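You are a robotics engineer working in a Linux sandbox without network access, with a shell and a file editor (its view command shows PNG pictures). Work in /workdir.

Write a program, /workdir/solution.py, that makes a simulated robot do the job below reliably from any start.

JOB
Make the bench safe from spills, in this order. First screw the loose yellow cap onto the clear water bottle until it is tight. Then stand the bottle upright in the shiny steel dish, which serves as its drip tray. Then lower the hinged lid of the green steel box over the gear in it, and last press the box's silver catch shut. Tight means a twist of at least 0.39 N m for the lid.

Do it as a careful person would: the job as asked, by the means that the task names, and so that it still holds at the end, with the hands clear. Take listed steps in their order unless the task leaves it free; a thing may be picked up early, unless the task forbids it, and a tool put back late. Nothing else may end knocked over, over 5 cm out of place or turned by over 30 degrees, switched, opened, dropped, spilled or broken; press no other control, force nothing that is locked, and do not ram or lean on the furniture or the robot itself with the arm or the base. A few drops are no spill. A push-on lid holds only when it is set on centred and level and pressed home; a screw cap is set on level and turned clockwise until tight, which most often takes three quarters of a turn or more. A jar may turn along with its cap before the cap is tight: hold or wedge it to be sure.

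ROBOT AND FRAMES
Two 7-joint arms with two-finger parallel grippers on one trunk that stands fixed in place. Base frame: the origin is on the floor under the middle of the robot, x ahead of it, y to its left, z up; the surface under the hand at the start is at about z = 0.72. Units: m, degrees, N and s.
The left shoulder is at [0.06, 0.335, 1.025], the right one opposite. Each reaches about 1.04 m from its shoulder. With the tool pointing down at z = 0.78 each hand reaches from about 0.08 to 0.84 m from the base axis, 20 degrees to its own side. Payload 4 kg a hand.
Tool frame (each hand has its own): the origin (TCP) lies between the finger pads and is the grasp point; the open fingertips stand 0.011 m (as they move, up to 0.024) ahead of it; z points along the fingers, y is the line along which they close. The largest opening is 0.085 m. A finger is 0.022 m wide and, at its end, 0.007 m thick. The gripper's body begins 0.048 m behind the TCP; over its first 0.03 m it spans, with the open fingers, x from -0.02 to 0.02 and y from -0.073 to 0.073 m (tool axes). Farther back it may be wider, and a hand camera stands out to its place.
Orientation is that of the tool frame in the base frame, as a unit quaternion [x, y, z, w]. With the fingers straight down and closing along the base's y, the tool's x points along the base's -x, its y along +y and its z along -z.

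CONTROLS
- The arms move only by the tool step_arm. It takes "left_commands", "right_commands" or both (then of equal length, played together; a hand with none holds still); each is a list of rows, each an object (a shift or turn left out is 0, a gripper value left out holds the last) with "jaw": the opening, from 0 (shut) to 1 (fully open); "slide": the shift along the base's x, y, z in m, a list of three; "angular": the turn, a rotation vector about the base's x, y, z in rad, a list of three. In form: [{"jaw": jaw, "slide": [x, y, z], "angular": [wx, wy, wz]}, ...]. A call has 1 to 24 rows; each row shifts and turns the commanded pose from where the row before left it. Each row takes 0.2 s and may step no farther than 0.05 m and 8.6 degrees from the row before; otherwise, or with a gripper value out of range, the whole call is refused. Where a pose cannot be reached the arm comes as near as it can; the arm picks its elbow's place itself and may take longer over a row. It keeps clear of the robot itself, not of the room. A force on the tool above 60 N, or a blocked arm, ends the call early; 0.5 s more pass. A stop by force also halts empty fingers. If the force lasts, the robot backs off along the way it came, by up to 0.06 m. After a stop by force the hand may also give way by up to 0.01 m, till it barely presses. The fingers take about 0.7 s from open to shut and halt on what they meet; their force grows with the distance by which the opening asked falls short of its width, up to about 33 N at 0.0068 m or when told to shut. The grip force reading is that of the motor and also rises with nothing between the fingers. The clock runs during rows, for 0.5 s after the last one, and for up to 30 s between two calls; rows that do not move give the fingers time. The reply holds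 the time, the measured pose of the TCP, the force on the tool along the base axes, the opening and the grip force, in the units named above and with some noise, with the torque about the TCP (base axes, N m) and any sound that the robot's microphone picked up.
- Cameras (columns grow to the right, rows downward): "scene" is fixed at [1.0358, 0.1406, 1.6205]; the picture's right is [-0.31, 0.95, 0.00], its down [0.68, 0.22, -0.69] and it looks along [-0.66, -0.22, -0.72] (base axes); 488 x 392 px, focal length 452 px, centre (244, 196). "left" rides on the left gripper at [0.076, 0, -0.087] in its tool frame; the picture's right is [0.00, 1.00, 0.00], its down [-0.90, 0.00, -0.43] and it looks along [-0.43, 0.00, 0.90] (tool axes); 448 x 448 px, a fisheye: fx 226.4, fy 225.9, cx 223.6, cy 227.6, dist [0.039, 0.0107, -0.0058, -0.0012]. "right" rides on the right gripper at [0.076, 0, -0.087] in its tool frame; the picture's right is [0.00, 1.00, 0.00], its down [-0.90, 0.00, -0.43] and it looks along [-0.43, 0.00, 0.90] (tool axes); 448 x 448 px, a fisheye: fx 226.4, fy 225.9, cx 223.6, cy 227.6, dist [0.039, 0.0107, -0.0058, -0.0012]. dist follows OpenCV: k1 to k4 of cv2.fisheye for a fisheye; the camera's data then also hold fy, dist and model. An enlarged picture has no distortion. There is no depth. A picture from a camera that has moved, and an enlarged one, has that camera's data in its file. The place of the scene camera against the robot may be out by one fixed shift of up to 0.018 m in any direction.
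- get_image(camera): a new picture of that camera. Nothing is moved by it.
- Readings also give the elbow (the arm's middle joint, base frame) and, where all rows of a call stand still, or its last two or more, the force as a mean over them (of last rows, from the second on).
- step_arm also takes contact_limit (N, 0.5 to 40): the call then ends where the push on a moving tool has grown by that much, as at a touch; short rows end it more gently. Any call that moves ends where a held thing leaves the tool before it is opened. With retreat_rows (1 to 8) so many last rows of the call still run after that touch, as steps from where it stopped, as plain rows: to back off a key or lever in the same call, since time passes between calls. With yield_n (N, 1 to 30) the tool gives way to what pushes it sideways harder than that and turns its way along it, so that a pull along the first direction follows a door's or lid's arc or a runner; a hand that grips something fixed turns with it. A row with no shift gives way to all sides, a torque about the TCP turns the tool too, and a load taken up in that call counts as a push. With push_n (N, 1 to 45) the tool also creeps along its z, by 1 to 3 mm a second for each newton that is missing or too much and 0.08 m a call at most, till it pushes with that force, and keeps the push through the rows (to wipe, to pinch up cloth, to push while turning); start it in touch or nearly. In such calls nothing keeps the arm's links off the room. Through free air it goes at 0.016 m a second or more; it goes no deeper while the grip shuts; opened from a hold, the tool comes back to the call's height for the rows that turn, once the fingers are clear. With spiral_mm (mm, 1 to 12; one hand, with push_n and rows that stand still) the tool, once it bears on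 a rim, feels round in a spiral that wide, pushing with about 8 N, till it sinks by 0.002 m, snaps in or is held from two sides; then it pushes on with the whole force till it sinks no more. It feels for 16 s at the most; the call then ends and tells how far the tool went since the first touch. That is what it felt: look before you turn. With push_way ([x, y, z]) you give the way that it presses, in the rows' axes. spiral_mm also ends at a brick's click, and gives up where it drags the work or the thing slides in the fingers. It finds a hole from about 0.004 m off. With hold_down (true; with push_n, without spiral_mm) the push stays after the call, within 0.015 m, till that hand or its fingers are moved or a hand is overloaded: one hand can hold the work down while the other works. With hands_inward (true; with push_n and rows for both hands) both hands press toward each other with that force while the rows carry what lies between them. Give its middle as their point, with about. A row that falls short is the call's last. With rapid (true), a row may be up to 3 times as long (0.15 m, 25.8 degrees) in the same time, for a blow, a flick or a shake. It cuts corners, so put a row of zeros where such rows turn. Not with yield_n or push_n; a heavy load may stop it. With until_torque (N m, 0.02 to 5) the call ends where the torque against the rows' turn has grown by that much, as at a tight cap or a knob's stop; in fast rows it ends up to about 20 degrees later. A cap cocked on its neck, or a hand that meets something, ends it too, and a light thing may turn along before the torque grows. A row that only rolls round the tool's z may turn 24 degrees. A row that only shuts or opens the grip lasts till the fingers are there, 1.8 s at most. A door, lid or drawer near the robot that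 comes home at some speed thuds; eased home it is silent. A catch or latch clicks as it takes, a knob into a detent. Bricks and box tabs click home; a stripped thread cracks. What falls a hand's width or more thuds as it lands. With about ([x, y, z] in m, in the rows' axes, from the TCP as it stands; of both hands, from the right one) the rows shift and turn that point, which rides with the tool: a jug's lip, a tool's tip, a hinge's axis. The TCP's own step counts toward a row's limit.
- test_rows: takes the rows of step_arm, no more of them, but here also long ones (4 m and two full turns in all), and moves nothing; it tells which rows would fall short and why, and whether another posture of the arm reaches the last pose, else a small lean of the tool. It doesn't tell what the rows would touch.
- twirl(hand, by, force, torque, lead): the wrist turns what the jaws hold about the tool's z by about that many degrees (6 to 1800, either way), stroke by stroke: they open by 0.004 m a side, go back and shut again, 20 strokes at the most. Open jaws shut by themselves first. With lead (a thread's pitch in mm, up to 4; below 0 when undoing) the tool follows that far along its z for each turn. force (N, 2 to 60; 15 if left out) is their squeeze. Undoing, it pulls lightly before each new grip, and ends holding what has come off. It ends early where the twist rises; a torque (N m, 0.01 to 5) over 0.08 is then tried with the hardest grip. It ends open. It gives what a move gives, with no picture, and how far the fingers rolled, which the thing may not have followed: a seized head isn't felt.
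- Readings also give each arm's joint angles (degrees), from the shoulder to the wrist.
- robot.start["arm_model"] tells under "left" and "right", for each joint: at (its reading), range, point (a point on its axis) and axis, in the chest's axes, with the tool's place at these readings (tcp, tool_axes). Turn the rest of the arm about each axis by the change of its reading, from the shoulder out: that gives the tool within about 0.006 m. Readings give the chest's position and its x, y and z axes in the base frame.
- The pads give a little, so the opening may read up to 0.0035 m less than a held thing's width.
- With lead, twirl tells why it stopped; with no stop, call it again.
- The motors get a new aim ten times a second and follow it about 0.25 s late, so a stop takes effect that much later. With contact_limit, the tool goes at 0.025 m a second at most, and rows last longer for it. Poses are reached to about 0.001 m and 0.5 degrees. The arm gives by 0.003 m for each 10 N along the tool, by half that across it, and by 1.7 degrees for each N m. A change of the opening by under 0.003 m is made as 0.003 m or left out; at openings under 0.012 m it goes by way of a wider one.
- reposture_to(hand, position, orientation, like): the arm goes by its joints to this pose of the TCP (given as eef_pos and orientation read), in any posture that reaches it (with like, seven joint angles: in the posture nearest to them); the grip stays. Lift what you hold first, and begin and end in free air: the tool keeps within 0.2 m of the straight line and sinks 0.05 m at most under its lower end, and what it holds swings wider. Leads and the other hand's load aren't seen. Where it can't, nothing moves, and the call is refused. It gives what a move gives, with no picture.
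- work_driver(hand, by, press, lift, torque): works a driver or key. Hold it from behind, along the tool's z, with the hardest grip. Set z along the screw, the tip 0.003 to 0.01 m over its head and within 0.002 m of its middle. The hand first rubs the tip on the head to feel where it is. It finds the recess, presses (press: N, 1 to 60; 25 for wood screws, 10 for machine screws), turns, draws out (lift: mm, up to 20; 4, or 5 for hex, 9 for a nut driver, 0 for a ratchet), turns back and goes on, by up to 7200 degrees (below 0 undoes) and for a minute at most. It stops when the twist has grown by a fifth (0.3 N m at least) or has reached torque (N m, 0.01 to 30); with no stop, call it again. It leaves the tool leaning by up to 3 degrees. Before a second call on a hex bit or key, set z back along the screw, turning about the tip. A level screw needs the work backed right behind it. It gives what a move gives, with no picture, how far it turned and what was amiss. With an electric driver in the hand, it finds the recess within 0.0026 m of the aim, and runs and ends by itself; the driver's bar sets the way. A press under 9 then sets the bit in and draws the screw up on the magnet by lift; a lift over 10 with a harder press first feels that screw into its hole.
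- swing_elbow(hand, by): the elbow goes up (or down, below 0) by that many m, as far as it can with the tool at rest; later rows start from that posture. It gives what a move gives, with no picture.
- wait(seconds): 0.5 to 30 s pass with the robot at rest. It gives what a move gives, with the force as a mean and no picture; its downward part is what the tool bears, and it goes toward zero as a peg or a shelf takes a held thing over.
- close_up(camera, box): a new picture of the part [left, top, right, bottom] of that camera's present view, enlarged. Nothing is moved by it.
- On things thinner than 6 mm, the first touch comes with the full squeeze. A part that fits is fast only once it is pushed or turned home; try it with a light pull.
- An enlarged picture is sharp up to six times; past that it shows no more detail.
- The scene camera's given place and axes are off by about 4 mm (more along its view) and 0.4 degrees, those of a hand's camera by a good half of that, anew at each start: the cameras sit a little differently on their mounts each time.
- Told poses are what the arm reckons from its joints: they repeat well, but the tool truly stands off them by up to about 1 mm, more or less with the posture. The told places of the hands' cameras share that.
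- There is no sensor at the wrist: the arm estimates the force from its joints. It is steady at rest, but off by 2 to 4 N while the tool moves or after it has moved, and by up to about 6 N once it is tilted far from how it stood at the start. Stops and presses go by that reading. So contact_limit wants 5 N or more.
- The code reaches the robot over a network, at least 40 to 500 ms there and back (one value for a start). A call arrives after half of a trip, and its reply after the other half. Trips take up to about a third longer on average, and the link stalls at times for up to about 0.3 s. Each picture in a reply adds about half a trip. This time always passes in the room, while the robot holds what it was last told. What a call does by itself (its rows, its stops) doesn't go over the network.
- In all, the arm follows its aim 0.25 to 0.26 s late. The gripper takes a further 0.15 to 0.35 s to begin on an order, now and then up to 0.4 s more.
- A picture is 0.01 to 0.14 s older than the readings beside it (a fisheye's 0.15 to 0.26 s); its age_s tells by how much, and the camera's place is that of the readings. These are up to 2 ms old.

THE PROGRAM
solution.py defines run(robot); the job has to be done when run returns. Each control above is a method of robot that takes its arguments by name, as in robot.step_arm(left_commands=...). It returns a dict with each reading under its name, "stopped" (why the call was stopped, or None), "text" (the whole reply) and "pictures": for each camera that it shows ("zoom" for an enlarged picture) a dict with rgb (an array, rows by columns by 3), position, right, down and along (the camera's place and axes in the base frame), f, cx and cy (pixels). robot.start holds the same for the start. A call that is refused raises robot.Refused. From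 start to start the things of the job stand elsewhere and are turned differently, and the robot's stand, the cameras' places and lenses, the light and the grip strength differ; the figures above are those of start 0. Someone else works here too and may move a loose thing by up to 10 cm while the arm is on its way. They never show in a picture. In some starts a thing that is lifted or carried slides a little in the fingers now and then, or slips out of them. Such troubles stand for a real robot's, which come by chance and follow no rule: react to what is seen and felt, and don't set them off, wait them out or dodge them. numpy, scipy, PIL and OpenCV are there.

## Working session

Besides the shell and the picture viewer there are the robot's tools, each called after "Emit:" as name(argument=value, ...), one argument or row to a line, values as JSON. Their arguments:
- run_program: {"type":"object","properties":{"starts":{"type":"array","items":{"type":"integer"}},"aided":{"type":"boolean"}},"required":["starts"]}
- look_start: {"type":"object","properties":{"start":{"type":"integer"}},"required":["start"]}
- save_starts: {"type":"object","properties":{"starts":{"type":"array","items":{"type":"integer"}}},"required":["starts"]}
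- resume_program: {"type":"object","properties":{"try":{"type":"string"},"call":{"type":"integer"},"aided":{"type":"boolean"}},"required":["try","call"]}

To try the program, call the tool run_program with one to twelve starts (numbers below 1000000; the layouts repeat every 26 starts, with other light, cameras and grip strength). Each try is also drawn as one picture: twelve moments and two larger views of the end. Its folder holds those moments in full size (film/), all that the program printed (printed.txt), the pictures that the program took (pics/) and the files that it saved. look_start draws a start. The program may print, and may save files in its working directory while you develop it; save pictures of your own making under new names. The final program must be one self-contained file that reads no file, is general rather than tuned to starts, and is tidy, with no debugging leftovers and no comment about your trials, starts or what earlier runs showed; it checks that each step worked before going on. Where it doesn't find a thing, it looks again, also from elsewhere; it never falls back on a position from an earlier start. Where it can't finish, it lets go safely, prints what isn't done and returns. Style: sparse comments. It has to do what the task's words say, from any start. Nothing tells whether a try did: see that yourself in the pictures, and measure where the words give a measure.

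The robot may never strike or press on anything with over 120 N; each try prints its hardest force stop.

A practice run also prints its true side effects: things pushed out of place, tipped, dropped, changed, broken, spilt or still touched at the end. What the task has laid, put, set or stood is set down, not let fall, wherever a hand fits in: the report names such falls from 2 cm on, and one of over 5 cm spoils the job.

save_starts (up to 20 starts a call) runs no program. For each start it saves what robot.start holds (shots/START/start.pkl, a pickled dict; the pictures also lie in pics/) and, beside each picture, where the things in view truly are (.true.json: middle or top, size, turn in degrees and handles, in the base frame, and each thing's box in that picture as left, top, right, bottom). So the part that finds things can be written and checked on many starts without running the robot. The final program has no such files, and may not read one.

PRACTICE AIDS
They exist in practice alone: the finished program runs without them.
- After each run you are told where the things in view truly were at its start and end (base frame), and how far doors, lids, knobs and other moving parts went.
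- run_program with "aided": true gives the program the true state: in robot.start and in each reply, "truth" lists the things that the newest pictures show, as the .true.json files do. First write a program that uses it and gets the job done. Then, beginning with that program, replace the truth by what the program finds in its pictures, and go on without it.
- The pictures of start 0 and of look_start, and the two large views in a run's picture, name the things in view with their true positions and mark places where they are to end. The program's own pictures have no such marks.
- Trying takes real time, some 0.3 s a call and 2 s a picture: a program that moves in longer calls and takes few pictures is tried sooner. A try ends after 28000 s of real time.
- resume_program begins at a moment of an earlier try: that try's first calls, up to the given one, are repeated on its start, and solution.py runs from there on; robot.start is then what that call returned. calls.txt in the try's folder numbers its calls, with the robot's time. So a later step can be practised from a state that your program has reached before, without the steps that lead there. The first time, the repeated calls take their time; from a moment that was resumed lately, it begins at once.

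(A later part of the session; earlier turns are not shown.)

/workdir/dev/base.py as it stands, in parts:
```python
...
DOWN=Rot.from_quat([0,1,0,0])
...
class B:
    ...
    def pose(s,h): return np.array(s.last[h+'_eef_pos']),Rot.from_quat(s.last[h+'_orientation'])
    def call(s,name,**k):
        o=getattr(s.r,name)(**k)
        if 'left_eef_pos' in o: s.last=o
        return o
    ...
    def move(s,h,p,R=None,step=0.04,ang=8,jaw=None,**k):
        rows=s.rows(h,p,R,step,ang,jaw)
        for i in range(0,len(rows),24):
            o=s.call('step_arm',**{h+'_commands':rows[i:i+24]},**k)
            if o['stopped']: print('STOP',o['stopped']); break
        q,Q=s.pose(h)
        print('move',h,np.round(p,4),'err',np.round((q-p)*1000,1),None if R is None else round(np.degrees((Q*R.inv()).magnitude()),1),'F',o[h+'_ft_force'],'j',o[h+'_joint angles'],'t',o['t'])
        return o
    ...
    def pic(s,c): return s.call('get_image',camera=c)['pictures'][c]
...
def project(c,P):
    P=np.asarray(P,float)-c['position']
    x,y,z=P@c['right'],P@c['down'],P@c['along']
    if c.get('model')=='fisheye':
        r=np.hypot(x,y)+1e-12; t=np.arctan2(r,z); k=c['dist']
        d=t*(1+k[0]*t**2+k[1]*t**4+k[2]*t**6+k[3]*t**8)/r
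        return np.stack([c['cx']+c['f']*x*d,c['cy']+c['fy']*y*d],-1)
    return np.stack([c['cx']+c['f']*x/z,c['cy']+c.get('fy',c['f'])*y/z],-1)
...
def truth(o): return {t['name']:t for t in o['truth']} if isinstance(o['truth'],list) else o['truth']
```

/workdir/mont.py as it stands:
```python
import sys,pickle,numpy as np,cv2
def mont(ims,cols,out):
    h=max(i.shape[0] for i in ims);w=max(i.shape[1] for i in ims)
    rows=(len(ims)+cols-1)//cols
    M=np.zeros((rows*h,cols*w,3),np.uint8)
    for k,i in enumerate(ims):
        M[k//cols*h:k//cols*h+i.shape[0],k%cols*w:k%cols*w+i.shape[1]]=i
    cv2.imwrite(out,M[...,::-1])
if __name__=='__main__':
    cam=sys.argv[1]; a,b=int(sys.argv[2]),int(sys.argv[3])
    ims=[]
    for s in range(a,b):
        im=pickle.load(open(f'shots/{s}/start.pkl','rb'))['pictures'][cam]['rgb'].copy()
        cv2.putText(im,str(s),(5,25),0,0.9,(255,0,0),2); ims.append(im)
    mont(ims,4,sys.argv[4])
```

View /workdir/pics/a.png

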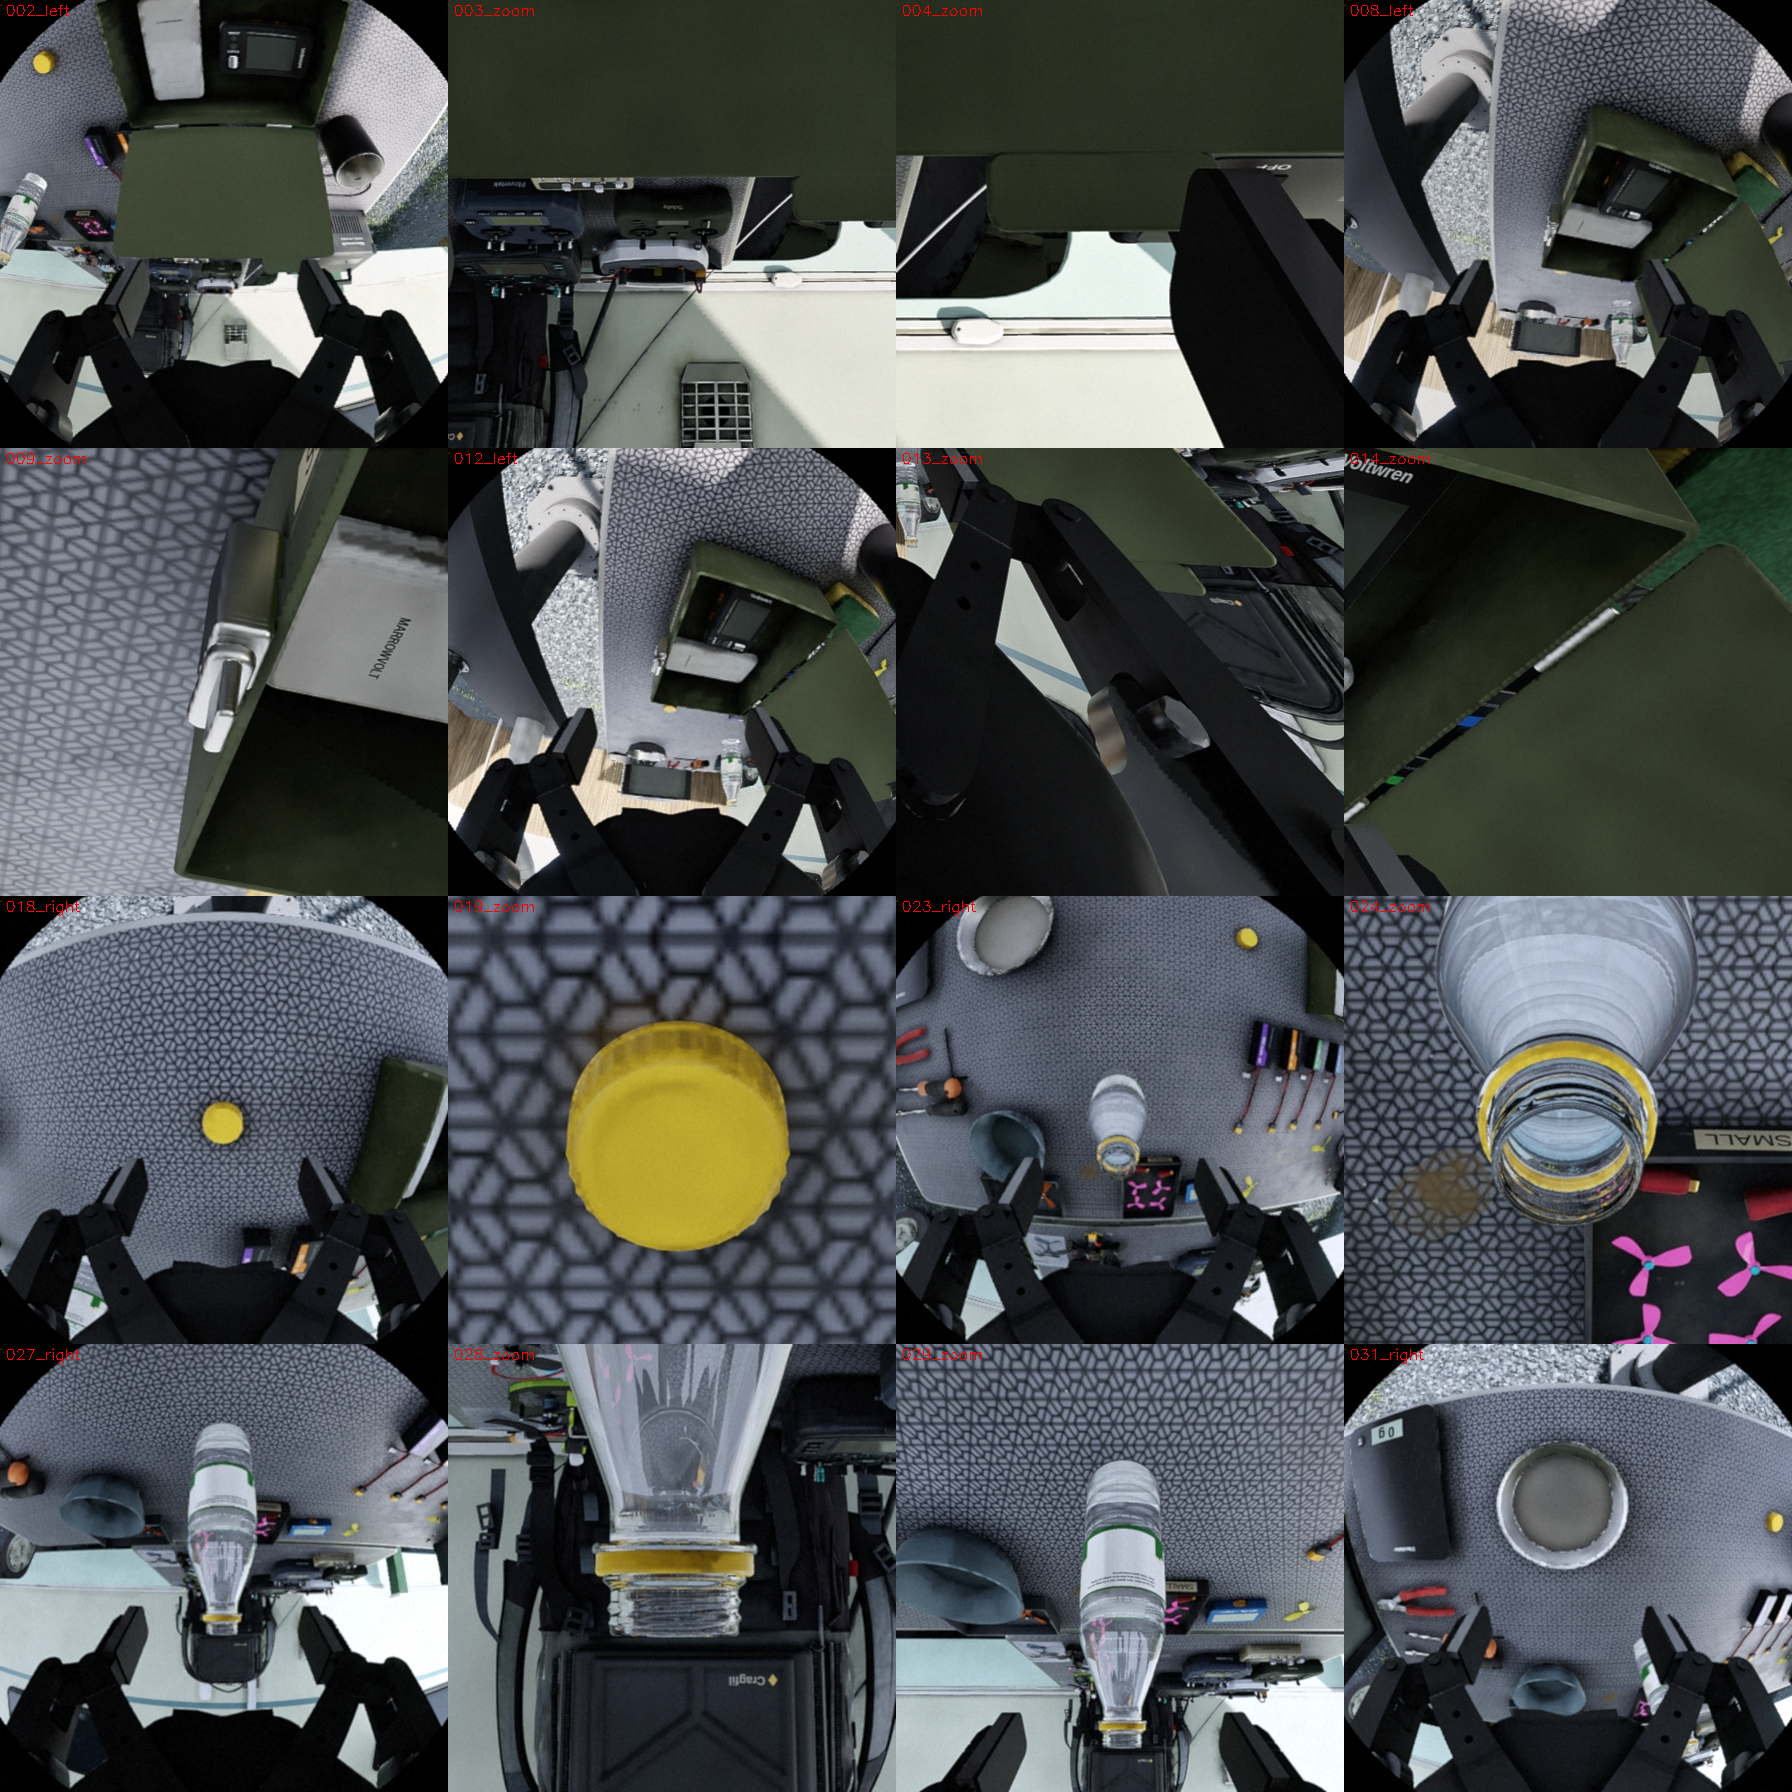

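```bash
cd /workdir; cat > dev/util.py <<'E'
import json,cv2,numpy as np,sys
sys.path.insert(0,'/workdir/dev'); sys.path.insert(0,'/workdir')
from base import *
from mont import mont
def load(f):
    c=json.load(open(f[:-4]+'.json'))
    c={k:(np.array(v) if isinstance(v,list) else v) for k,v in c.items()}
    c['rgb']=cv2.imread(f)[...,::-1].copy(); return c
def ray(c,uv):
    uv=np.asarray(uv,float); x=(uv[...,0]-c['cx'])/c['f']; y=(uv[...,1]-c['cy'])/c.get('fy',c['f'])
    if c.get('model')=='fisheye':
        d=np.hypot(x,y)+1e-12; t=d.copy(); k=c['dist']
        for _ in range(8): t=d/(1+k[0]*t**2+k[1]*t**4+k[2]*t**6+k[3]*t**8)
        x,y,z=x/d*np.sin(t),y/d*np.sin(t),np.cos(t)
    else: z=np.ones_like(x)
    v=x[...,None]*c['right']+y[...,None]*c['down']+z[...,None]*c['along']
    return v/np.linalg.norm(v,axis=-1,keepdims=True)
def hit(c,uv,ax,val):
    v=ray(c,uv); return c['position']+v*((val-c['position'][ax])/v[...,ax])[...,None]
def ortho(c,o,a,b,na,nb):
    g=np.array(o)+np.arange(na)[None,:,None]*np.array(a)+np.arange(nb)[:,None,None]*np.array(b)
    uv=project(c,g).astype(np.float32); return cv2.remap(c['rgb'],uv[...,0],uv[...,1],cv2.INTER_CUBIC)
E
cat > dev/m1.py <<'E'
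from util import *
P='runs/004_start0/pics/'
ims=[]
for f,o,s,na,nb in [('029_zoom',[0.72,-0.247-0.06,0.95],0.0003,400,850),('028_zoom',[0.72,-0.247-0.03,0.95],0.0001,600,850)]:
    c=load(P+f+'.png'); print({k:v for k,v in c.items() if k!='rgb'})
    im=ortho(c,o,[0,s,0],[0,0,-s],na,nb)
    for z in np.arange(0.95,0.70,-0.01):
        r=int((0.95-z)/s); cv2.line(im,(0,r),(30,r),(255,0,0),1); cv2.putText(im,'%.2f'%z,(32,r+4),0,0.4,(255,0,0),1)
    for y in np.arange(-0.04,0.041,0.01):
        u=int(na/2+y/s); cv2.line(im,(u,0),(u,nb),(255,0,255),1) if abs(y)<1e-6 else cv2.line(im,(u,0),(u,20),(255,0,255),1)
    ims.append(im)
c=load(P+'024_zoom.png'); im=cv2.resize(c['rgb'],None,fx=1.8,fy=1.8)
a=np.linspace(0,2*np.pi,60)
for z,r in [(0.933,0.013),(0.918,0.0165)]:
    for u,v in (project(c,np.c_[0.72+r*np.cos(a),-0.247+r*np.sin(a),z+0*a])+.5)*1.8: cv2.circle(im,(int(u),int(v)),1,(255,0,0),-1)
ims.append(im)
cv2.imwrite('pics/a.png',np.hstack([np.pad(i,((0,850-i.shape[0]),(0,0),(0,0))) for i in ims])[...,::-1])
E
python3 dev/m1.py
```

```text
{'position': array([ 0.5272, -0.2453,  0.9291]), 'right': array([ 0.0033,  1.    , -0.0044]), 'down': array([0.2488, 0.0034, 0.9685]), 'along': array([ 0.9686, -0.0043, -0.2488]), 'f': 276.0, 'cx': 227.4, 'cy': 324.1, 'age_s': 0.237}
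{'position': array([ 0.5271, -0.2453,  0.9291]), 'right': array([ 0.0032,  1.    , -0.0043]), 'down': array([0.2488, 0.0034, 0.9685]), 'along': array([ 0.9685, -0.0042, -0.2488]), 'f': 945.8, 'cx': 231.1, 'cy': 19.1, 'age_s': 0.236}
```

View /workdir/pics/a.png

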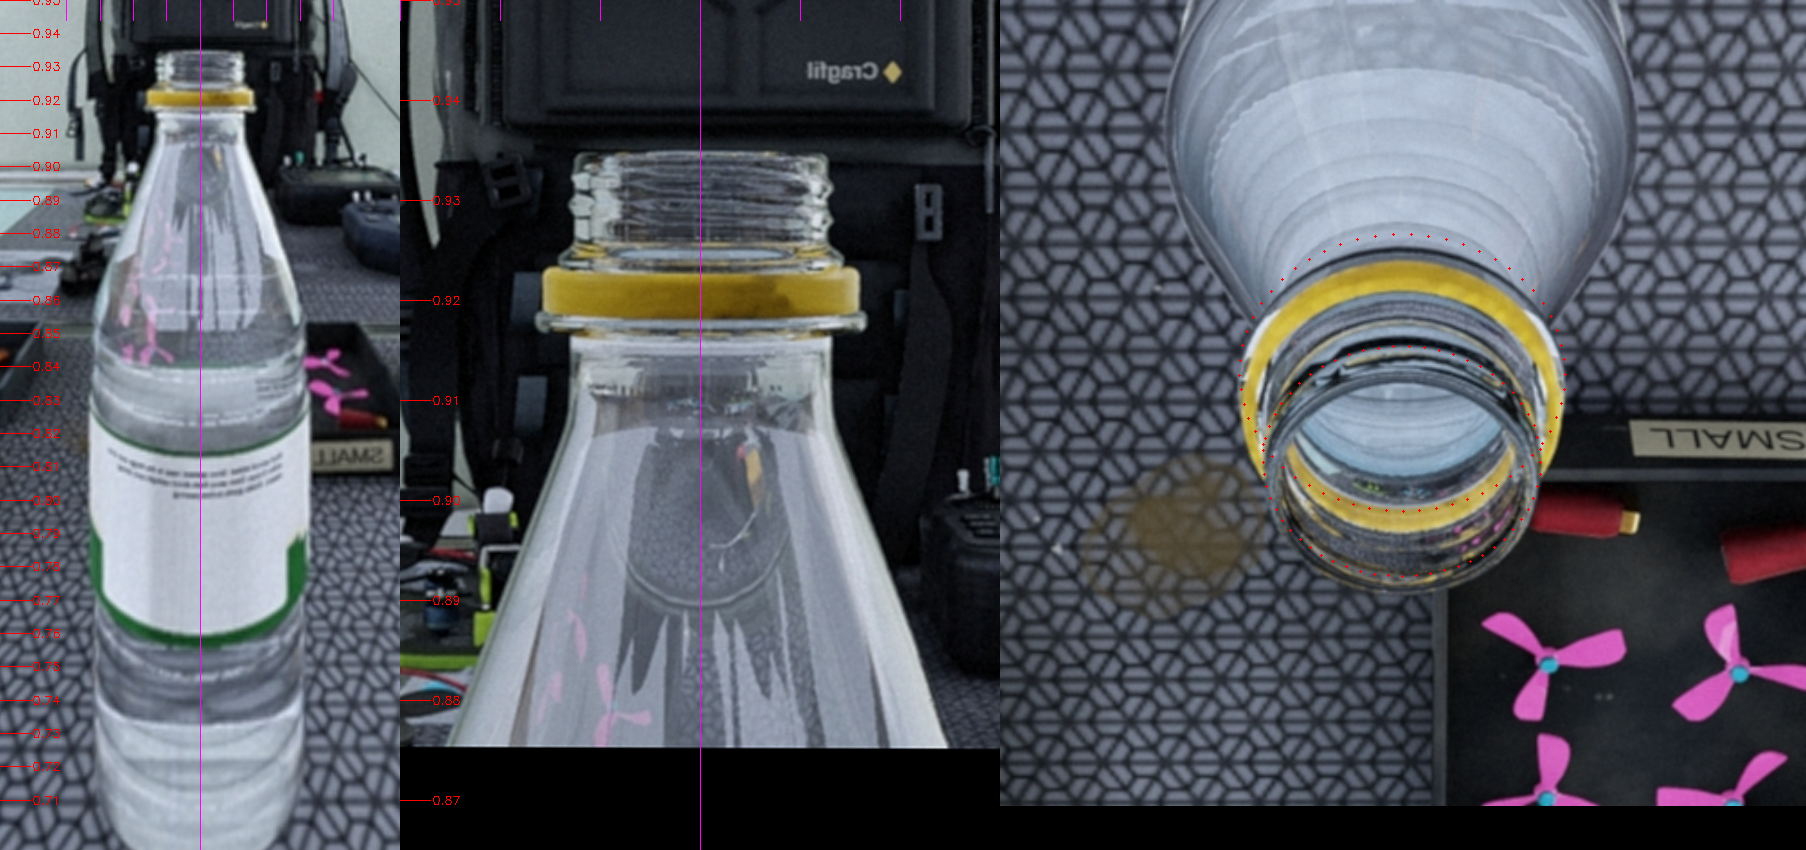

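```bash
cd /workdir; cat > dev/kin.py <<'E'
from util import *
import pickle
st=pickle.load(open('/workdir/shots/0/start.pkl','rb'))
def rodr(a,t):
    K=np.array([[0,-a[2],a[1]],[a[2],0,-a[0]],[-a[1],a[0],0]]); return np.eye(3)+np.sin(t)*K+(1-np.cos(t))*K@K
class Arm:
    def __init__(s,h):
        m=st['arm_model'][h]; s.at=np.radians(m['at']); s.rg=np.radians(m['range']); s.pt=np.array(m['point']); s.ax=np.array(m['axis']); s.ax/=np.linalg.norm(s.ax,axis=1)[:,None]
        s.tcp=np.array(m['tcp']); s.R=np.array(m['tool_axes']).T; s.c=np.array(st['chest position'])
    def fk(s,q):
        R=np.eye(3);t=np.zeros(3);P=[];A=[]
        for i in range(7):
            P.append(R@s.pt[i]+t+s.c);A.append(R@s.ax[i])
            Ri=rodr(s.ax[i],q[i]-s.at[i]); t=t+R@(s.pt[i]-Ri@s.pt[i]); R=R@Ri
        return R@s.tcp+t+s.c,R@s.R,np.array(P),np.array(A)
    def ik(s,p,R,q,it=60):
        q=q.copy(); mid=s.rg.mean(1); half=(s.rg[:,1]-s.rg[:,0])/2
        for k in range(it):
            x,Q,P,A=s.fk(q); e=np.r_[p-x,0.3*Rot.from_matrix(R@Q.T).as_rotvec()]
            J=np.r_[np.cross(A,x-P).T,0.3*A.T]; Ji=J.T@np.linalg.inv(J@J.T+1e-4*np.eye(6))
            g=-((q-mid)/half)**5*0.3
            d=Ji@e+((np.eye(7)-Ji@J)@g if k<it-8 else 0); d*=min(1,0.3/(np.abs(d).max()+1e-9))
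            q=np.clip(q+d,s.rg[:,0],s.rg[:,1])
        x,Q,P,A=s.fk(q)
        return q,np.linalg.norm(p-x)+0.3*Rot.from_matrix(R@Q.T).magnitude(),P
def side(yaw,pitch): return Rot.from_euler('z',yaw,degrees=True)*Rot.from_euler('y',pitch-90,degrees=True)*DOWN
if __name__=='__main__':
    A=Arm('right')
    x,Q,P,_=A.fk(np.radians([-23.4, 39.9, -53.9, 120.6, 122.3, 44.6, 61.6])); print(x,Rot.from_matrix(Q@side(0,40).as_matrix().T).magnitude())
    q0=np.radians([-23.4, 39.9, -53.9, 120.6, 122.3, 44.6, 61.6])
    for pitch in [20,35]:
      for pos in [(0.366,-0.247),(0.41,-0.06),(0.47,-0.43),(0.56,-0.15),(0.68,-0.015),(0.68,-0.33),(0.83,-0.19)]:
        for yaw in [0,30,60,90,110]:
            q,e,P=A.ik(np.array([*pos,0.83]),side(yaw,pitch).as_matrix(),q0)
            print(pitch,pos,yaw,np.round(np.degrees(q)),round(e,3),'elbow',np.round(P[3],2),'wrist',np.round(P[5],2))
E
cd dev; python3 kin.py
```

```text
[ 0.64055332 -0.24686822  0.93022332] 0.005534102820280174
20 (0.366, -0.247) 0 [ 91.  94.  12. 145. 122.  85. -86.] 0.298 elbow [0.06 0.09 1.  ] wrist [ 0.09 -0.18  0.84]
20 (0.366, -0.247) 30 [-95.  56. 174. 145. 170. 117. -80.] 1.759 elbow [ 0.01 -0.67  1.26] wrist [ 0.02 -0.36  1.26]
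20 (0.366, -0.247) 60 [-88.  88. -56. 143. 148.  -2. 149.] 0.0 elbow [ 0.07 -0.75  1.05] wrist [ 0.22 -0.5   0.94]
20 (0.366, -0.247) 90 [-61.  67. -37. 119. 150. -48. 149.] 0.0 elbow [ 0.24 -0.67  1.19] wrist [ 0.37 -0.54  0.94]
20 (0.366, -0.247) 110 [-43.  64. -27. 104. 154. -69. 150.] 0.0 elbow [ 0.33 -0.59  1.21] wrist [ 0.47 -0.52  0.94]
20 (0.41, -0.06) 0 [ 81.  60.   5. 136. 108.  70. -17.] 0.0 elbow [0.12 0.03 1.24] wrist [ 0.12 -0.06  0.94]
20 (0.41, -0.06) 30 [ 87.  87.  45. 145. 163. 100. -67.] 0.169 elbow [0.09 0.09 1.04] wrist [ 0.2  -0.17  0.9 ]
20 (0.41, -0.06) 60 [-45. 114. -76. 145. 167.  53. 125.] 0.03 elbow [ 0.33 -0.61  0.86] wrist [ 0.27 -0.31  0.93]
20 (0.41, -0.06) 90 [-42.  81. -58. 122. 140. -15. 144.] 0.0 elbow [ 0.36 -0.62  1.1 ] wrist [ 0.41 -0.35  0.94]
20 (0.41, -0.06) 110 [-24.  67. -36. 103. 140. -52. 145.] 0.0 elbow [ 0.41 -0.49  1.19] wrist [ 0.51 -0.33  0.94]
20 (0.47, -0.43) 0 [  14.  126.   95.  145.  148.  117. -132.] 0.233 elbow [ 0.39 -0.26  0.77] wrist [ 0.24 -0.48  0.93]
20 (0.47, -0.43) 30 [-102.   92.  -66.  132.  144.    5.  143.] 0.0 elbow [-0.04 -0.74  1.02] wrist [ 0.22 -0.58  0.94]
20 (0.47, -0.43) 60 [-76.  67. -35. 105. 141. -53. 146.] 0.0 elbow [ 0.14 -0.71  1.19] wrist [ 0.32 -0.68  0.94]
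20 (0.47, -0.43) 90 [-54.  68. -18.  78. 149. -88. 145.] 0.0 elbow [ 0.29 -0.65  1.18] wrist [ 0.47 -0.72  0.94]
20 (0.47, -0.43) 110 [ -42.   74.  -14.   60.  155. -106.  147.] 0.0 elbow [ 0.36 -0.6   1.14] wrist [ 0.57 -0.7   0.94]
20 (0.56, -0.15) 0 [ 44.  60.   5. 137. 142.  80. -14.] 0.0 elbow [ 0.32 -0.08  1.24] wrist [ 0.27 -0.15  0.94]
20 (0.56, -0.15) 30 [-42. 110. -79. 139. 175.  72. 106.] 0.026 elbow [ 0.35 -0.6   0.89] wrist [ 0.31 -0.3   0.94]
20 (0.56, -0.15) 60 [-56.  94. -72. 120. 143.   9. 138.] 0.0 elbow [ 0.29 -0.68  1.  ] wrist [ 0.41 -0.4   0.94]
20 (0.56, -0.15) 90 [-30.  68. -30.  90. 132. -58. 141.] 0.0 elbow [ 0.39 -0.53  1.19] wrist [ 0.56 -0.44  0.94]
20 (0.56, -0.15) 110 [-16.  71. -15.  67. 136. -86. 138.] 0.0 elbow [ 0.44 -0.45  1.16] wrist [ 0.66 -0.42  0.94]
20 (0.68, -0.015) 0 [ 43.  60.  -1. 103. 130.  59.  15.] 0.0 elbow [ 0.33 -0.09  1.24] wrist [ 0.39 -0.01  0.94]
20 (0.68, -0.015) 30 [-15.  86. -65. 112. 175.  62.  72.] 0.001 elbow [ 0.46 -0.45  1.06] wrist [ 0.43 -0.16  0.94]
20 (0.68, -0.015) 60 [-30.  94. -76.  97. 141.  10. 132.] 0.0 elbow [ 0.42 -0.55  1.  ] wrist [ 0.53 -0.27  0.94]
20 (0.68, -0.015) 90 [ -4.  73. -15.  63. 115. -66. 130.] 0.0 elbow [ 0.46 -0.37  1.15] wrist [ 0.68 -0.31  0.94]
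20 (0.68, -0.015) 110 [   4.   89.    4.   18.  110. -100.  112.] 0.0 elbow [ 0.48 -0.31  1.03] wrist [ 0.78 -0.29  0.94]
20 (0.68, -0.33) 0 [-33.  72. -45. 126. 175.  76.  45.] 0.023 elbow [ 0.39 -0.55  1.16] wrist [ 0.39 -0.33  0.94]
20 (0.68, -0.33) 30 [-66. 101. -81. 113. 151.  25. 129.] 0.0 elbow [ 0.22 -0.71  0.95] wrist [ 0.43 -0.48  0.94]
20 (0.68, -0.33) 60 [-46.  70. -32.  85. 124. -50. 138.] 0.0 elbow [ 0.33 -0.62  1.17] wrist [ 0.53 -0.58  0.94]
20 (0.68, -0.33) 90 [-27.  81.  -7.  40. 126. -98. 126.] 0.0 elbow [ 0.43 -0.52  1.09] wrist [ 0.68 -0.62  0.94]
20 (0.68, -0.33) 110 [ -20.  119.   -4.    2.  108. -117.   76.] 0.486 elbow [ 0.4  -0.46  0.82] wrist [ 0.66 -0.54  0.65]
20 (0.83, -0.19) 0 [  2.  65. -23.  93. 158.  54.  30.] 0.0 elbow [ 0.44 -0.32  1.2 ] wrist [ 0.54 -0.19  0.94]
20 (0.83, -0.19) 30 [-36.  99. -84.  88. 155.  26. 119.] 0.0 elbow [ 0.39 -0.59  0.96] wrist [ 0.58 -0.34  0.94]
20 (0.83, -0.19) 60 [-17.  75. -17.  59. 107. -53. 126.] 0.0 elbow [ 0.44 -0.46  1.14] wrist [ 0.68 -0.44  0.94]
20 (0.83, -0.19) 90 [   3.  119.  -30.    2.  125. -117.   52.] 0.739 elbow [ 0.43 -0.32  0.82] wrist [ 0.7  -0.3   0.66]
20 (0.83, -0.19) 110 [  18.  122.  -45.    2.  139. -117.   51.] 0.902 elbow [ 0.4  -0.22  0.81] wrist [ 0.65 -0.13  0.64]
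35 (0.366, -0.247) 0 [ 61.  58.   6. 145. 140.  91. -47.] 0.408 elbow [ 0.24 -0.02  1.25] wrist [ 0.19 -0.13  0.96]
35 (0.366, -0.247) 30 [-70.  91. -70. 145. 165.  80.  97.] 0.445 elbow [ 0.19 -0.73  1.02] wrist [ 0.27 -0.43  0.97]
35 (0.366, -0.247) 60 [-79.  74. -65. 145. 140.  10. 139.] 0.027 elbow [ 0.13 -0.73  1.15] wrist [ 0.25 -0.47  1.01]
35 (0.366, -0.247) 90 [-55.  53. -36. 124. 147. -40. 145.] 0.0 elbow [ 0.25 -0.61  1.28] wrist [ 0.37 -0.5   1.01]
35 (0.366, -0.247) 110 [-37.  52. -23. 111. 153. -60. 149.] 0.0 elbow [ 0.32 -0.53  1.29] wrist [ 0.45 -0.49  1.01]
35 (0.41, -0.06) 0 [ 57.  47. -18. 136. 109.  68.   3.] 0.0 elbow [ 0.23 -0.08  1.31] wrist [ 0.16 -0.06  1.01]
35 (0.41, -0.06) 30 [ 22.  57. -36. 145. 153.  88.  19.] 0.108 elbow [ 0.39 -0.2   1.26] wrist [ 0.22 -0.15  1.  ]
35 (0.41, -0.06) 60 [-33.  91. -82. 145. 148.  58. 110.] 0.013 elbow [ 0.41 -0.57  1.02] wrist [ 0.29 -0.28  1.01]
35 (0.41, -0.06) 90 [-34.  64. -55. 124. 134. -11. 136.] 0.0 elbow [ 0.37 -0.54  1.22] wrist [ 0.41 -0.31  1.01]
35 (0.41, -0.06) 110 [-15.  54. -29. 108. 137. -47. 141.] 0.0 elbow [ 0.39 -0.42  1.27] wrist [ 0.5  -0.3   1.01]
35 (0.47, -0.43) 0 [-76.  88. -76. 145. 158.  76.  89.] 0.13 elbow [ 0.15 -0.74  1.05] wrist [ 0.26 -0.45  1.  ]
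35 (0.47, -0.43) 30 [-93.  74. -67. 134. 136.  10. 133.] 0.0 elbow [ 0.03 -0.73  1.15] wrist [ 0.25 -0.56  1.01]
35 (0.47, -0.43) 60 [-68.  54. -29. 110. 139. -47. 142.] 0.0 elbow [ 0.18 -0.65  1.28] wrist [ 0.34 -0.65  1.01]
35 (0.47, -0.43) 90 [-47.  57. -11.  86. 148. -79. 147.] 0.0 elbow [ 0.3  -0.59  1.25] wrist [ 0.47 -0.68  1.01]
35 (0.47, -0.43) 110 [-37.  62.  -6.  71. 155. -94. 152.] 0.0 elbow [ 0.35 -0.56  1.22] wrist [ 0.56 -0.67  1.01]
35 (0.56, -0.15) 0 [ 12.  52. -34. 133. 136.  71.  23.] 0.0 elbow [ 0.38 -0.27  1.29] wrist [ 0.31 -0.15  1.01]
35 (0.56, -0.15) 30 [-35.  84. -77. 136. 153.  66.  90.] 0.0 elbow [ 0.4  -0.58  1.08] wrist [ 0.34 -0.28  1.01]
35 (0.56, -0.15) 60 [-46.  73. -66. 119. 132.   9. 129.] 0.0 elbow [ 0.33 -0.63  1.16] wrist [ 0.43 -0.37  1.01]
35 (0.56, -0.15) 90 [-20.  56. -19.  94. 130. -54. 136.] 0.0 elbow [ 0.38 -0.45  1.26] wrist [ 0.56 -0.4   1.01]
35 (0.56, -0.15) 110 [ -8.  61.  -5.  74. 135. -79. 138.] 0.0 elbow [ 0.42 -0.39  1.23] wrist [ 0.65 -0.39  1.01]
35 (0.68, -0.015) 0 [ 27.  55. -22.  98. 119.  50.  42.] 0.0 elbow [ 0.37 -0.18  1.27] wrist [ 0.43 -0.01  1.01]
35 (0.68, -0.015) 30 [-12.  73. -65. 106. 146.  49.  81.] 0.0 elbow [ 0.45 -0.42  1.15] wrist [ 0.46 -0.14  1.01]
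35 (0.68, -0.015) 60 [-19.  69. -54.  94. 123.   0. 123.] 0.0 elbow [ 0.43 -0.46  1.18] wrist [ 0.55 -0.23  1.01]
35 (0.68, -0.015) 90 [  6.  64.   1.  65. 115. -66. 122.] 0.0 elbow [ 0.44 -0.29  1.21] wrist [ 0.68 -0.27  1.01]
35 (0.68, -0.015) 110 [  9.  79.  13.  30. 116. -93. 115.] 0.0 elbow [ 0.47 -0.27  1.11] wrist [ 0.77 -0.25  1.01]
35 (0.68, -0.33) 0 [-40.  72. -65. 121. 150.  62.  71.] 0.0 elbow [ 0.36 -0.59  1.16] wrist [ 0.43 -0.33  1.01]
35 (0.68, -0.33) 30 [-57.  77. -70. 110. 134.  21. 120.] 0.0 elbow [ 0.27 -0.68  1.12] wrist [ 0.46 -0.46  1.01]
35 (0.68, -0.33) 60 [-33.  58. -16.  86. 121. -50. 130.] 0.0 elbow [ 0.35 -0.53  1.25] wrist [ 0.55 -0.55  1.01]
35 (0.68, -0.33) 90 [-21.  71.   5.  49. 127. -91. 128.] 0.0 elbow [ 0.43 -0.48  1.16] wrist [ 0.68 -0.58  1.01]
35 (0.68, -0.33) 110 [ -21.   94.   40.    2.   90. -117.  109.] 0.094 elbow [ 0.45 -0.49  0.99] wrist [ 0.74 -0.6   0.96]
35 (0.83, -0.19) 0 [ -4.  62. -35.  87. 132.  38.  61.] 0.0 elbow [ 0.43 -0.36  1.22] wrist [ 0.58 -0.19  1.01]
35 (0.83, -0.19) 30 [-26.  72. -56.  83. 126.  14. 111.] 0.0 elbow [ 0.42 -0.51  1.16] wrist [ 0.61 -0.32  1.01]
35 (0.83, -0.19) 60 [ -5.  68.   6.  57. 106. -57. 111.] 0.0 elbow [ 0.45 -0.37  1.18] wrist [ 0.7  -0.41  1.01]
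35 (0.83, -0.19) 90 [  -8.  116.   -2.    2.  112. -117.   46.] 0.709 elbow [ 0.43 -0.39  0.84] wrist [ 0.71 -0.42  0.69]
35 (0.83, -0.19) 110 [   9.  124.  -22.    2.  131. -117.   44.] 0.929 elbow [ 0.41 -0.28  0.79] wrist [ 0.66 -0.23  0.61]
```

```bash
cd /workdir; cat > dev/m2.py <<'E'
from util import *
def grid(im,o1,o2,s,step,sg=(1,1)):
    H,W=im.shape[:2]
    for k in range(-100,100):
        v=round(o1/step+k)*step; u=int(round((v-o1)/s*sg[0]))
        if 0<=u<W: cv2.line(im,(u,0),(u,H),(255,0,255),1); cv2.putText(im,'%.3f'%v,(u+2,12),0,0.35,(255,255,0),1)
        v=round(o2/step+k)*step; u=int(round((v-o2)/s*sg[1]))
        if 0<=u<H: cv2.line(im,(0,u),(W,u),(255,0,255),1); cv2.putText(im,'%.3f'%v,(2,u-2),0,0.35,(255,255,0),1)
    return im
g=lambda im:(255*(im/255.)**0.6).astype(np.uint8)
if __name__=='__main__':
    ims=[]
    a=np.radians(105); e=np.array([-np.cos(a),0,np.sin(a)]); n=np.array([np.sin(a),0,np.cos(a)])
    piv=np.array([0.572,0.2,0.79])
    c=load('runs/004_start0/pics/002_left.png'); s=0.0005
    ims.append(grid(g(ortho(c,piv+[0,-0.15,0]-0.02*e,[0,s,0],s*e,600,450)),-0.15,-0.02,s,0.02))
    c=load('runs/004_start0/pics/004_zoom.png'); s=0.00015
    ims.append(grid(g(ortho(c,piv+[0,0.02,0]+0.14*e,[0,s,0],s*e,600,450)),0.02,0.14,s,0.01))
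    c=load('runs/003_start0/pics/002_left.png'); s=0.0005
    ims.append(grid(g(ortho(c,[0.37,0.05,0.79],[0,s,0],[s,0,0],600,450)),0.05,0.37,s,0.02))
    c=load('runs/003_start0/pics/003_zoom.png'); s=0.0001
    ims.append(grid(g(ortho(c,[0.385,0.17,0.797],[0,s,0],[s,0,0],600,450)),0.17,0.385,s,0.005))
    c=load('runs/003_start0/pics/007_zoom.png'); s=0.0001
    ims.append(grid(g(ortho(c,[0.4,0.17,0.815],[0,s,0],[0,0,-s],600,450)),0.17,0.815,s,0.005,(1,-1)))
    c=load('runs/004_start0/pics/009_zoom.png'); s=0.0001
    ims.append(grid(g(ortho(c,[0.38,0.207,0.815],[s,0,0],[0,0,-s],600,450)),0.38,0.815,s,0.005,(1,-1)))
    mont(ims,3,'pics/a.png')
E
python3 dev/m2.py
```

```text
(no output)
```

View /workdir/pics/a.png

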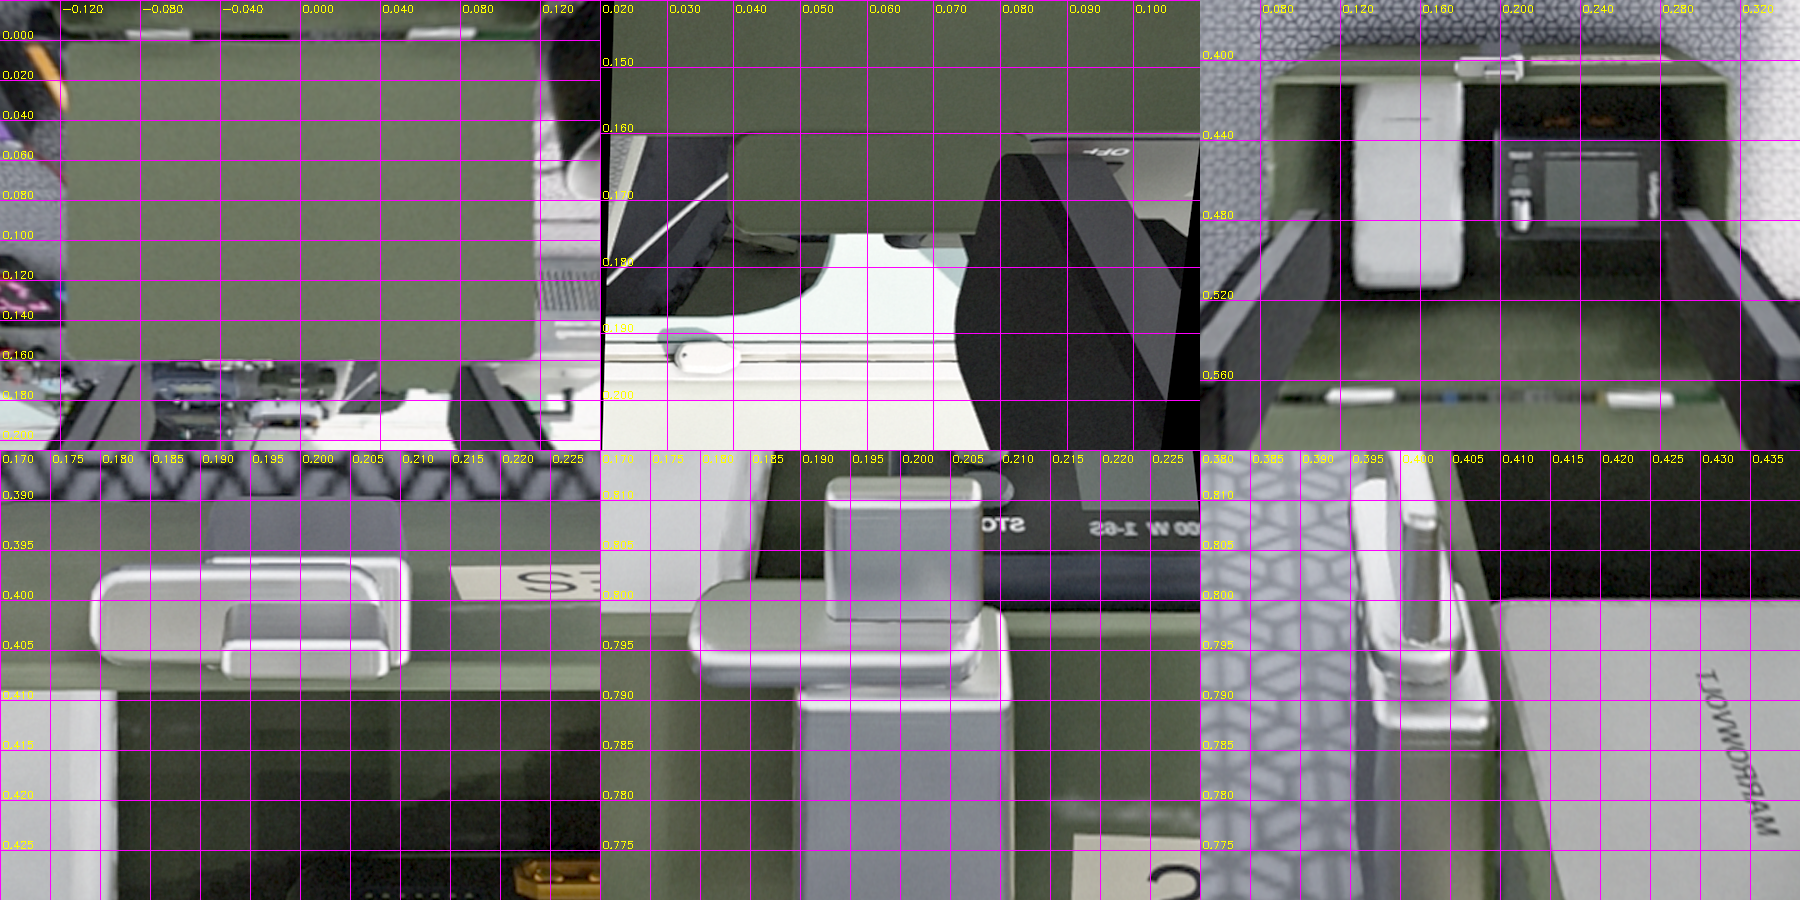

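```bash
cd /workdir; cat > dev/e2.py <<'E'
def lid_now(b):
    o=b.call('get_image',camera='scene'); T=truth(o)
    return T.get('battery box lid',{}).get('now'),T.get('battery box catch',{}).get('now')
def run(robot):
    b=B(robot)
    piv=np.array([0.572,0.262,0.79])
    P=lambda th,r: piv+r*np.array([-np.cos(np.radians(th)),0,np.sin(np.radians(th))])
    R=Rot.from_euler('z',-90,degrees=True)*DOWN
    o=b.move('left',P(105,0.175)+[0,0,0.06],R,jaw=0.5); print(o['text'][-300:])
    b.pic('left')
    b.move('left',P(105,0.175)+[-0.008,0,0.005],R,step=0.02)
    b.pic('left')
    for th in [95,85,75,65,55]:
        o=b.move('left',P(th,0.175)+[-0.008,0,0.003],R,step=0.005)
        b.call('wait',seconds=1)
        print(th,lid_now(b),[l for l in o['text'].split('\n') if 'sound' in l or 'hear' in l])
    b.pic('left')
    p,_=b.pose('left')
    o=b.move('left',p+[-0.01,0,0.05],R,step=0.01); print(o['text'])
    o=b.call('wait',seconds=2); print(o['text'][-300:])
    print(lid_now(b))
E
cat dev/base.py dev/e2.py > solution.py
```

```text
(no output)
```

Emit:
run_program(
  starts=[0],
  aided=true,
)

```text
start 0: the program ran to its end; ended at 28 s after 24 calls; force stops 0; side effects: none; picture: runs/005_start0/film.png
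truly, at the start (base frame, m): water bottle middle [0.72, -0.247, 0.826], turned 32.0 degrees; steel parts dish middle [0.468, -0.406, 0.741], turned -169.0 degrees; battery box lid middle [0.596, 0.201, 0.87], turned to 105.0 degrees (shut 0.0, open 105.0); battery box catch middle [0.403, 0.196, 0.799], turned to 90.0 degrees (shut 0.0, open 90.0); green steel battery box middle [0.484, 0.2, 0.757], turned -90.0 degrees; power bank middle [0.492, 0.14, 0.731], turned -90.0 degrees; black dual charger middle [0.488, 0.25, 0.739], turned -90.0 degrees; lid middle [0.47, -0.05, 0.726], turned -90.0 degrees; green flight battery middle [0.651, 0.112, 0.733], turned -2.0 degrees; blue flight battery middle [0.651, 0.178, 0.733], turned 3.0 degrees; orange flight battery middle [0.651, 0.048, 0.733], turned 1.0 degrees
truly, at the end (base frame, m): water bottle middle [0.72, -0.247, 0.826], turned 32.0 degrees; steel parts dish middle [0.468, -0.406, 0.741], turned -169.0 degrees; battery box lid middle [0.596, 0.201, 0.87], turned to 105.0 degrees (shut 0.0, open 105.0); battery box catch middle [0.403, 0.196, 0.799], turned to 90.0 degrees (shut 0.0, open 90.0); dual charger current roller middle [0.502, 0.212, 0.754], turned to -0.0 degrees (shut 0.0, open 360.0); green steel battery box middle [0.484, 0.2, 0.757], turned -90.0 degrees; black dual charger middle [0.488, 0.25, 0.739], turned -90.0 degrees; power bank middle [0.492, 0.14, 0.731], turned -90.0 degrees; blue flight battery middle [0.651, 0.178, 0.733], turned 3.0 degrees; sponge middle [0.635, 0.3, 0.736]; green flight battery middle [0.651, 0.112, 0.733], turned -2.0 degrees; mug middle [0.635, 0.41, 0.767], turned 30.0 degrees; orange flight battery middle [0.651, 0.048, 0.733], turned 1.0 degrees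; blue battery lead middle [0.723, 0.188, 0.728]; green battery lead middle [0.724, 0.116, 0.728]; power supply plug middle [0.762, 0.241, 0.724], turned -164.0 degrees
truly, parts that move: battery box lid turns from 0 (shut) to 105 (open) degrees: 105 at the start, 105 to 105 on the way, 105 at the end; battery box catch turns from 0 (shut) to 90 (open) degrees: 90 at the start, 90 to 90 on the way, 90 at the end; dual charger current roller turns from 0 (shut) to 360 (open) degrees: -0 at the start, -0 to -0 on the way, -0 at the end
 [0.1639, -0.4098, 1.4249]
left joints allow a turn about the tool's z of: [0.0, -360.0]
chest position: [-0.0002, -0.0001, 1.0247]
chest axes: [[1.0, 0.0, 0.0], [0.0, 1.0, 0.0], [0.0, 0.0, 1.0]]
move left [0.6093 0.262  0.964 ] err [-61.9 -43.4  89.8] 33.8 F [1.2, 1.3, -0.7] j [-18.3, 64.3, -111.6, 69.5, 71.2, 117.2, 175.5] t 4.3
move left [0.5793 0.262  0.9673] err [-31.8 -43.2  84.4] 33.3 F [1.1, 1.2, -0.6] j [-18.4, 64.5, -111.5, 69.8, 71.2, 117.0, 175.8] t 5.8
95 (105.0, 90.0) []
move left [0.5487 0.262  0.9673] err [ -2.9 -42.6  82.2] 32.8 F [0.2, 0.4, 0.1] j [-18.5, 65.2, -112.6, 70.6, 71.9, 117.5, 175.6] t 9.0
85 (105.0, 90.0) []
move left [0.5187 0.262  0.962 ] err [ 24.1 -41.5  83. ] 31.9 F [-0.4, 0.8, 0.0] j [-19.2, 65.5, -112.8, 72.6, 71.9, 116.9, 175.5] t 12.3
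75 (105.0, 90.0) []
move left [0.49   0.262  0.9516] err [ 49.2 -39.5  88.3] 30.8 F [-0.2, 0.9, 0.9] j [-19.8, 66.8, -114.5, 74.5, 72.5, 117.2, 175.2] t 15.7
65 (105.0, 90.0) []
move left [0.4636 0.262  0.9364] err [ 61.8 -35.1  87.3] 26.8 F [1.0, 0.0, 0.8] j [-21.1, 69.4, -116.7, 79.9, 72.9, 117.5, 175.3] t 20.7
55 (105.0, 90.0) []
move left [0.5154 0.227  1.0738] err [  8.3  -0.6 -49.5] 26.3 F [0.7, -0.2, -0.5] j [-21.2, 69.2, -116.8, 80.6, 72.9, 117.3, 175.3] t 24.2
t: 24.2
left_eef_pos: [0.5237, 0.2264, 1.0243]
left_orientation: [0.528, 0.849, 0.005, 0.015]
left_ft_force: [0.7, -0.2, -0.5]
left_ft_torque: [0.17, 0.03, 0.01]
left_width: 0.0432
left_finger_force: 0.1
left_joint angles: [-21.2, 69.2, -116.8, 80.6, 72.9, 117.3, 175.3]
left_elbow: [0.419, 0.4851, 1.18]
left hand out of reach, approached as far as the arm can: row 1 (row 1: joint 6, 7 at its end (1 is at the shoulder); short by 0.008 m and 4.0 degrees)
right_eef_pos: [0.4075, -0.2131, 1.0885]
right_orientation: [0.001, 1.0, 0.0, 0.0]
right_ft_force: [0.9, 1.3, 0.6]
right_ft_torque: [-0.22, 0.13, 0.05]
right_width: 0.0851
right_finger_force: 0.0
right_joint angles: [-33.5, 19.0, -70.7, 89.0, 18.0, 84.8, 142.1]
right_elbow: [0.1639, -0.4098, 1.4249]
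left joints allow a turn about the tool's z of: [0.0, -360.0]
chest position: [-0.0002, -0.0001, 1.0247]
chest axes: [[1.0, 0.0, 0.0], [0.0, 1.0, 0.0], [0.0, 0.0, 1.0]]
, 0.54]
right_ft_torque: [-0.22, 0.16, 0.05]
right_width: 0.0851
right_finger_force: 0.1
right_joint angles: [-33.5, 19.0, -70.7, 89.0, 18.0, 84.8, 142.1]
right_elbow: [0.1639, -0.4098, 1.4249]
chest position: [-0.0002, -0.0001, 1.0247]
chest axes: [[1.0, 0.0, 0.0], [0.0, 1.0, 0.0], [0.0, 0.0, 1.0]]
(105.0, 90.0)
```

```bash
cd /workdir; sed -i "s/from_euler('z',-90/from_euler('z',90/" dev/e2.py; cat dev/base.py dev/e2.py > solution.py
```

```text
(no output)
```

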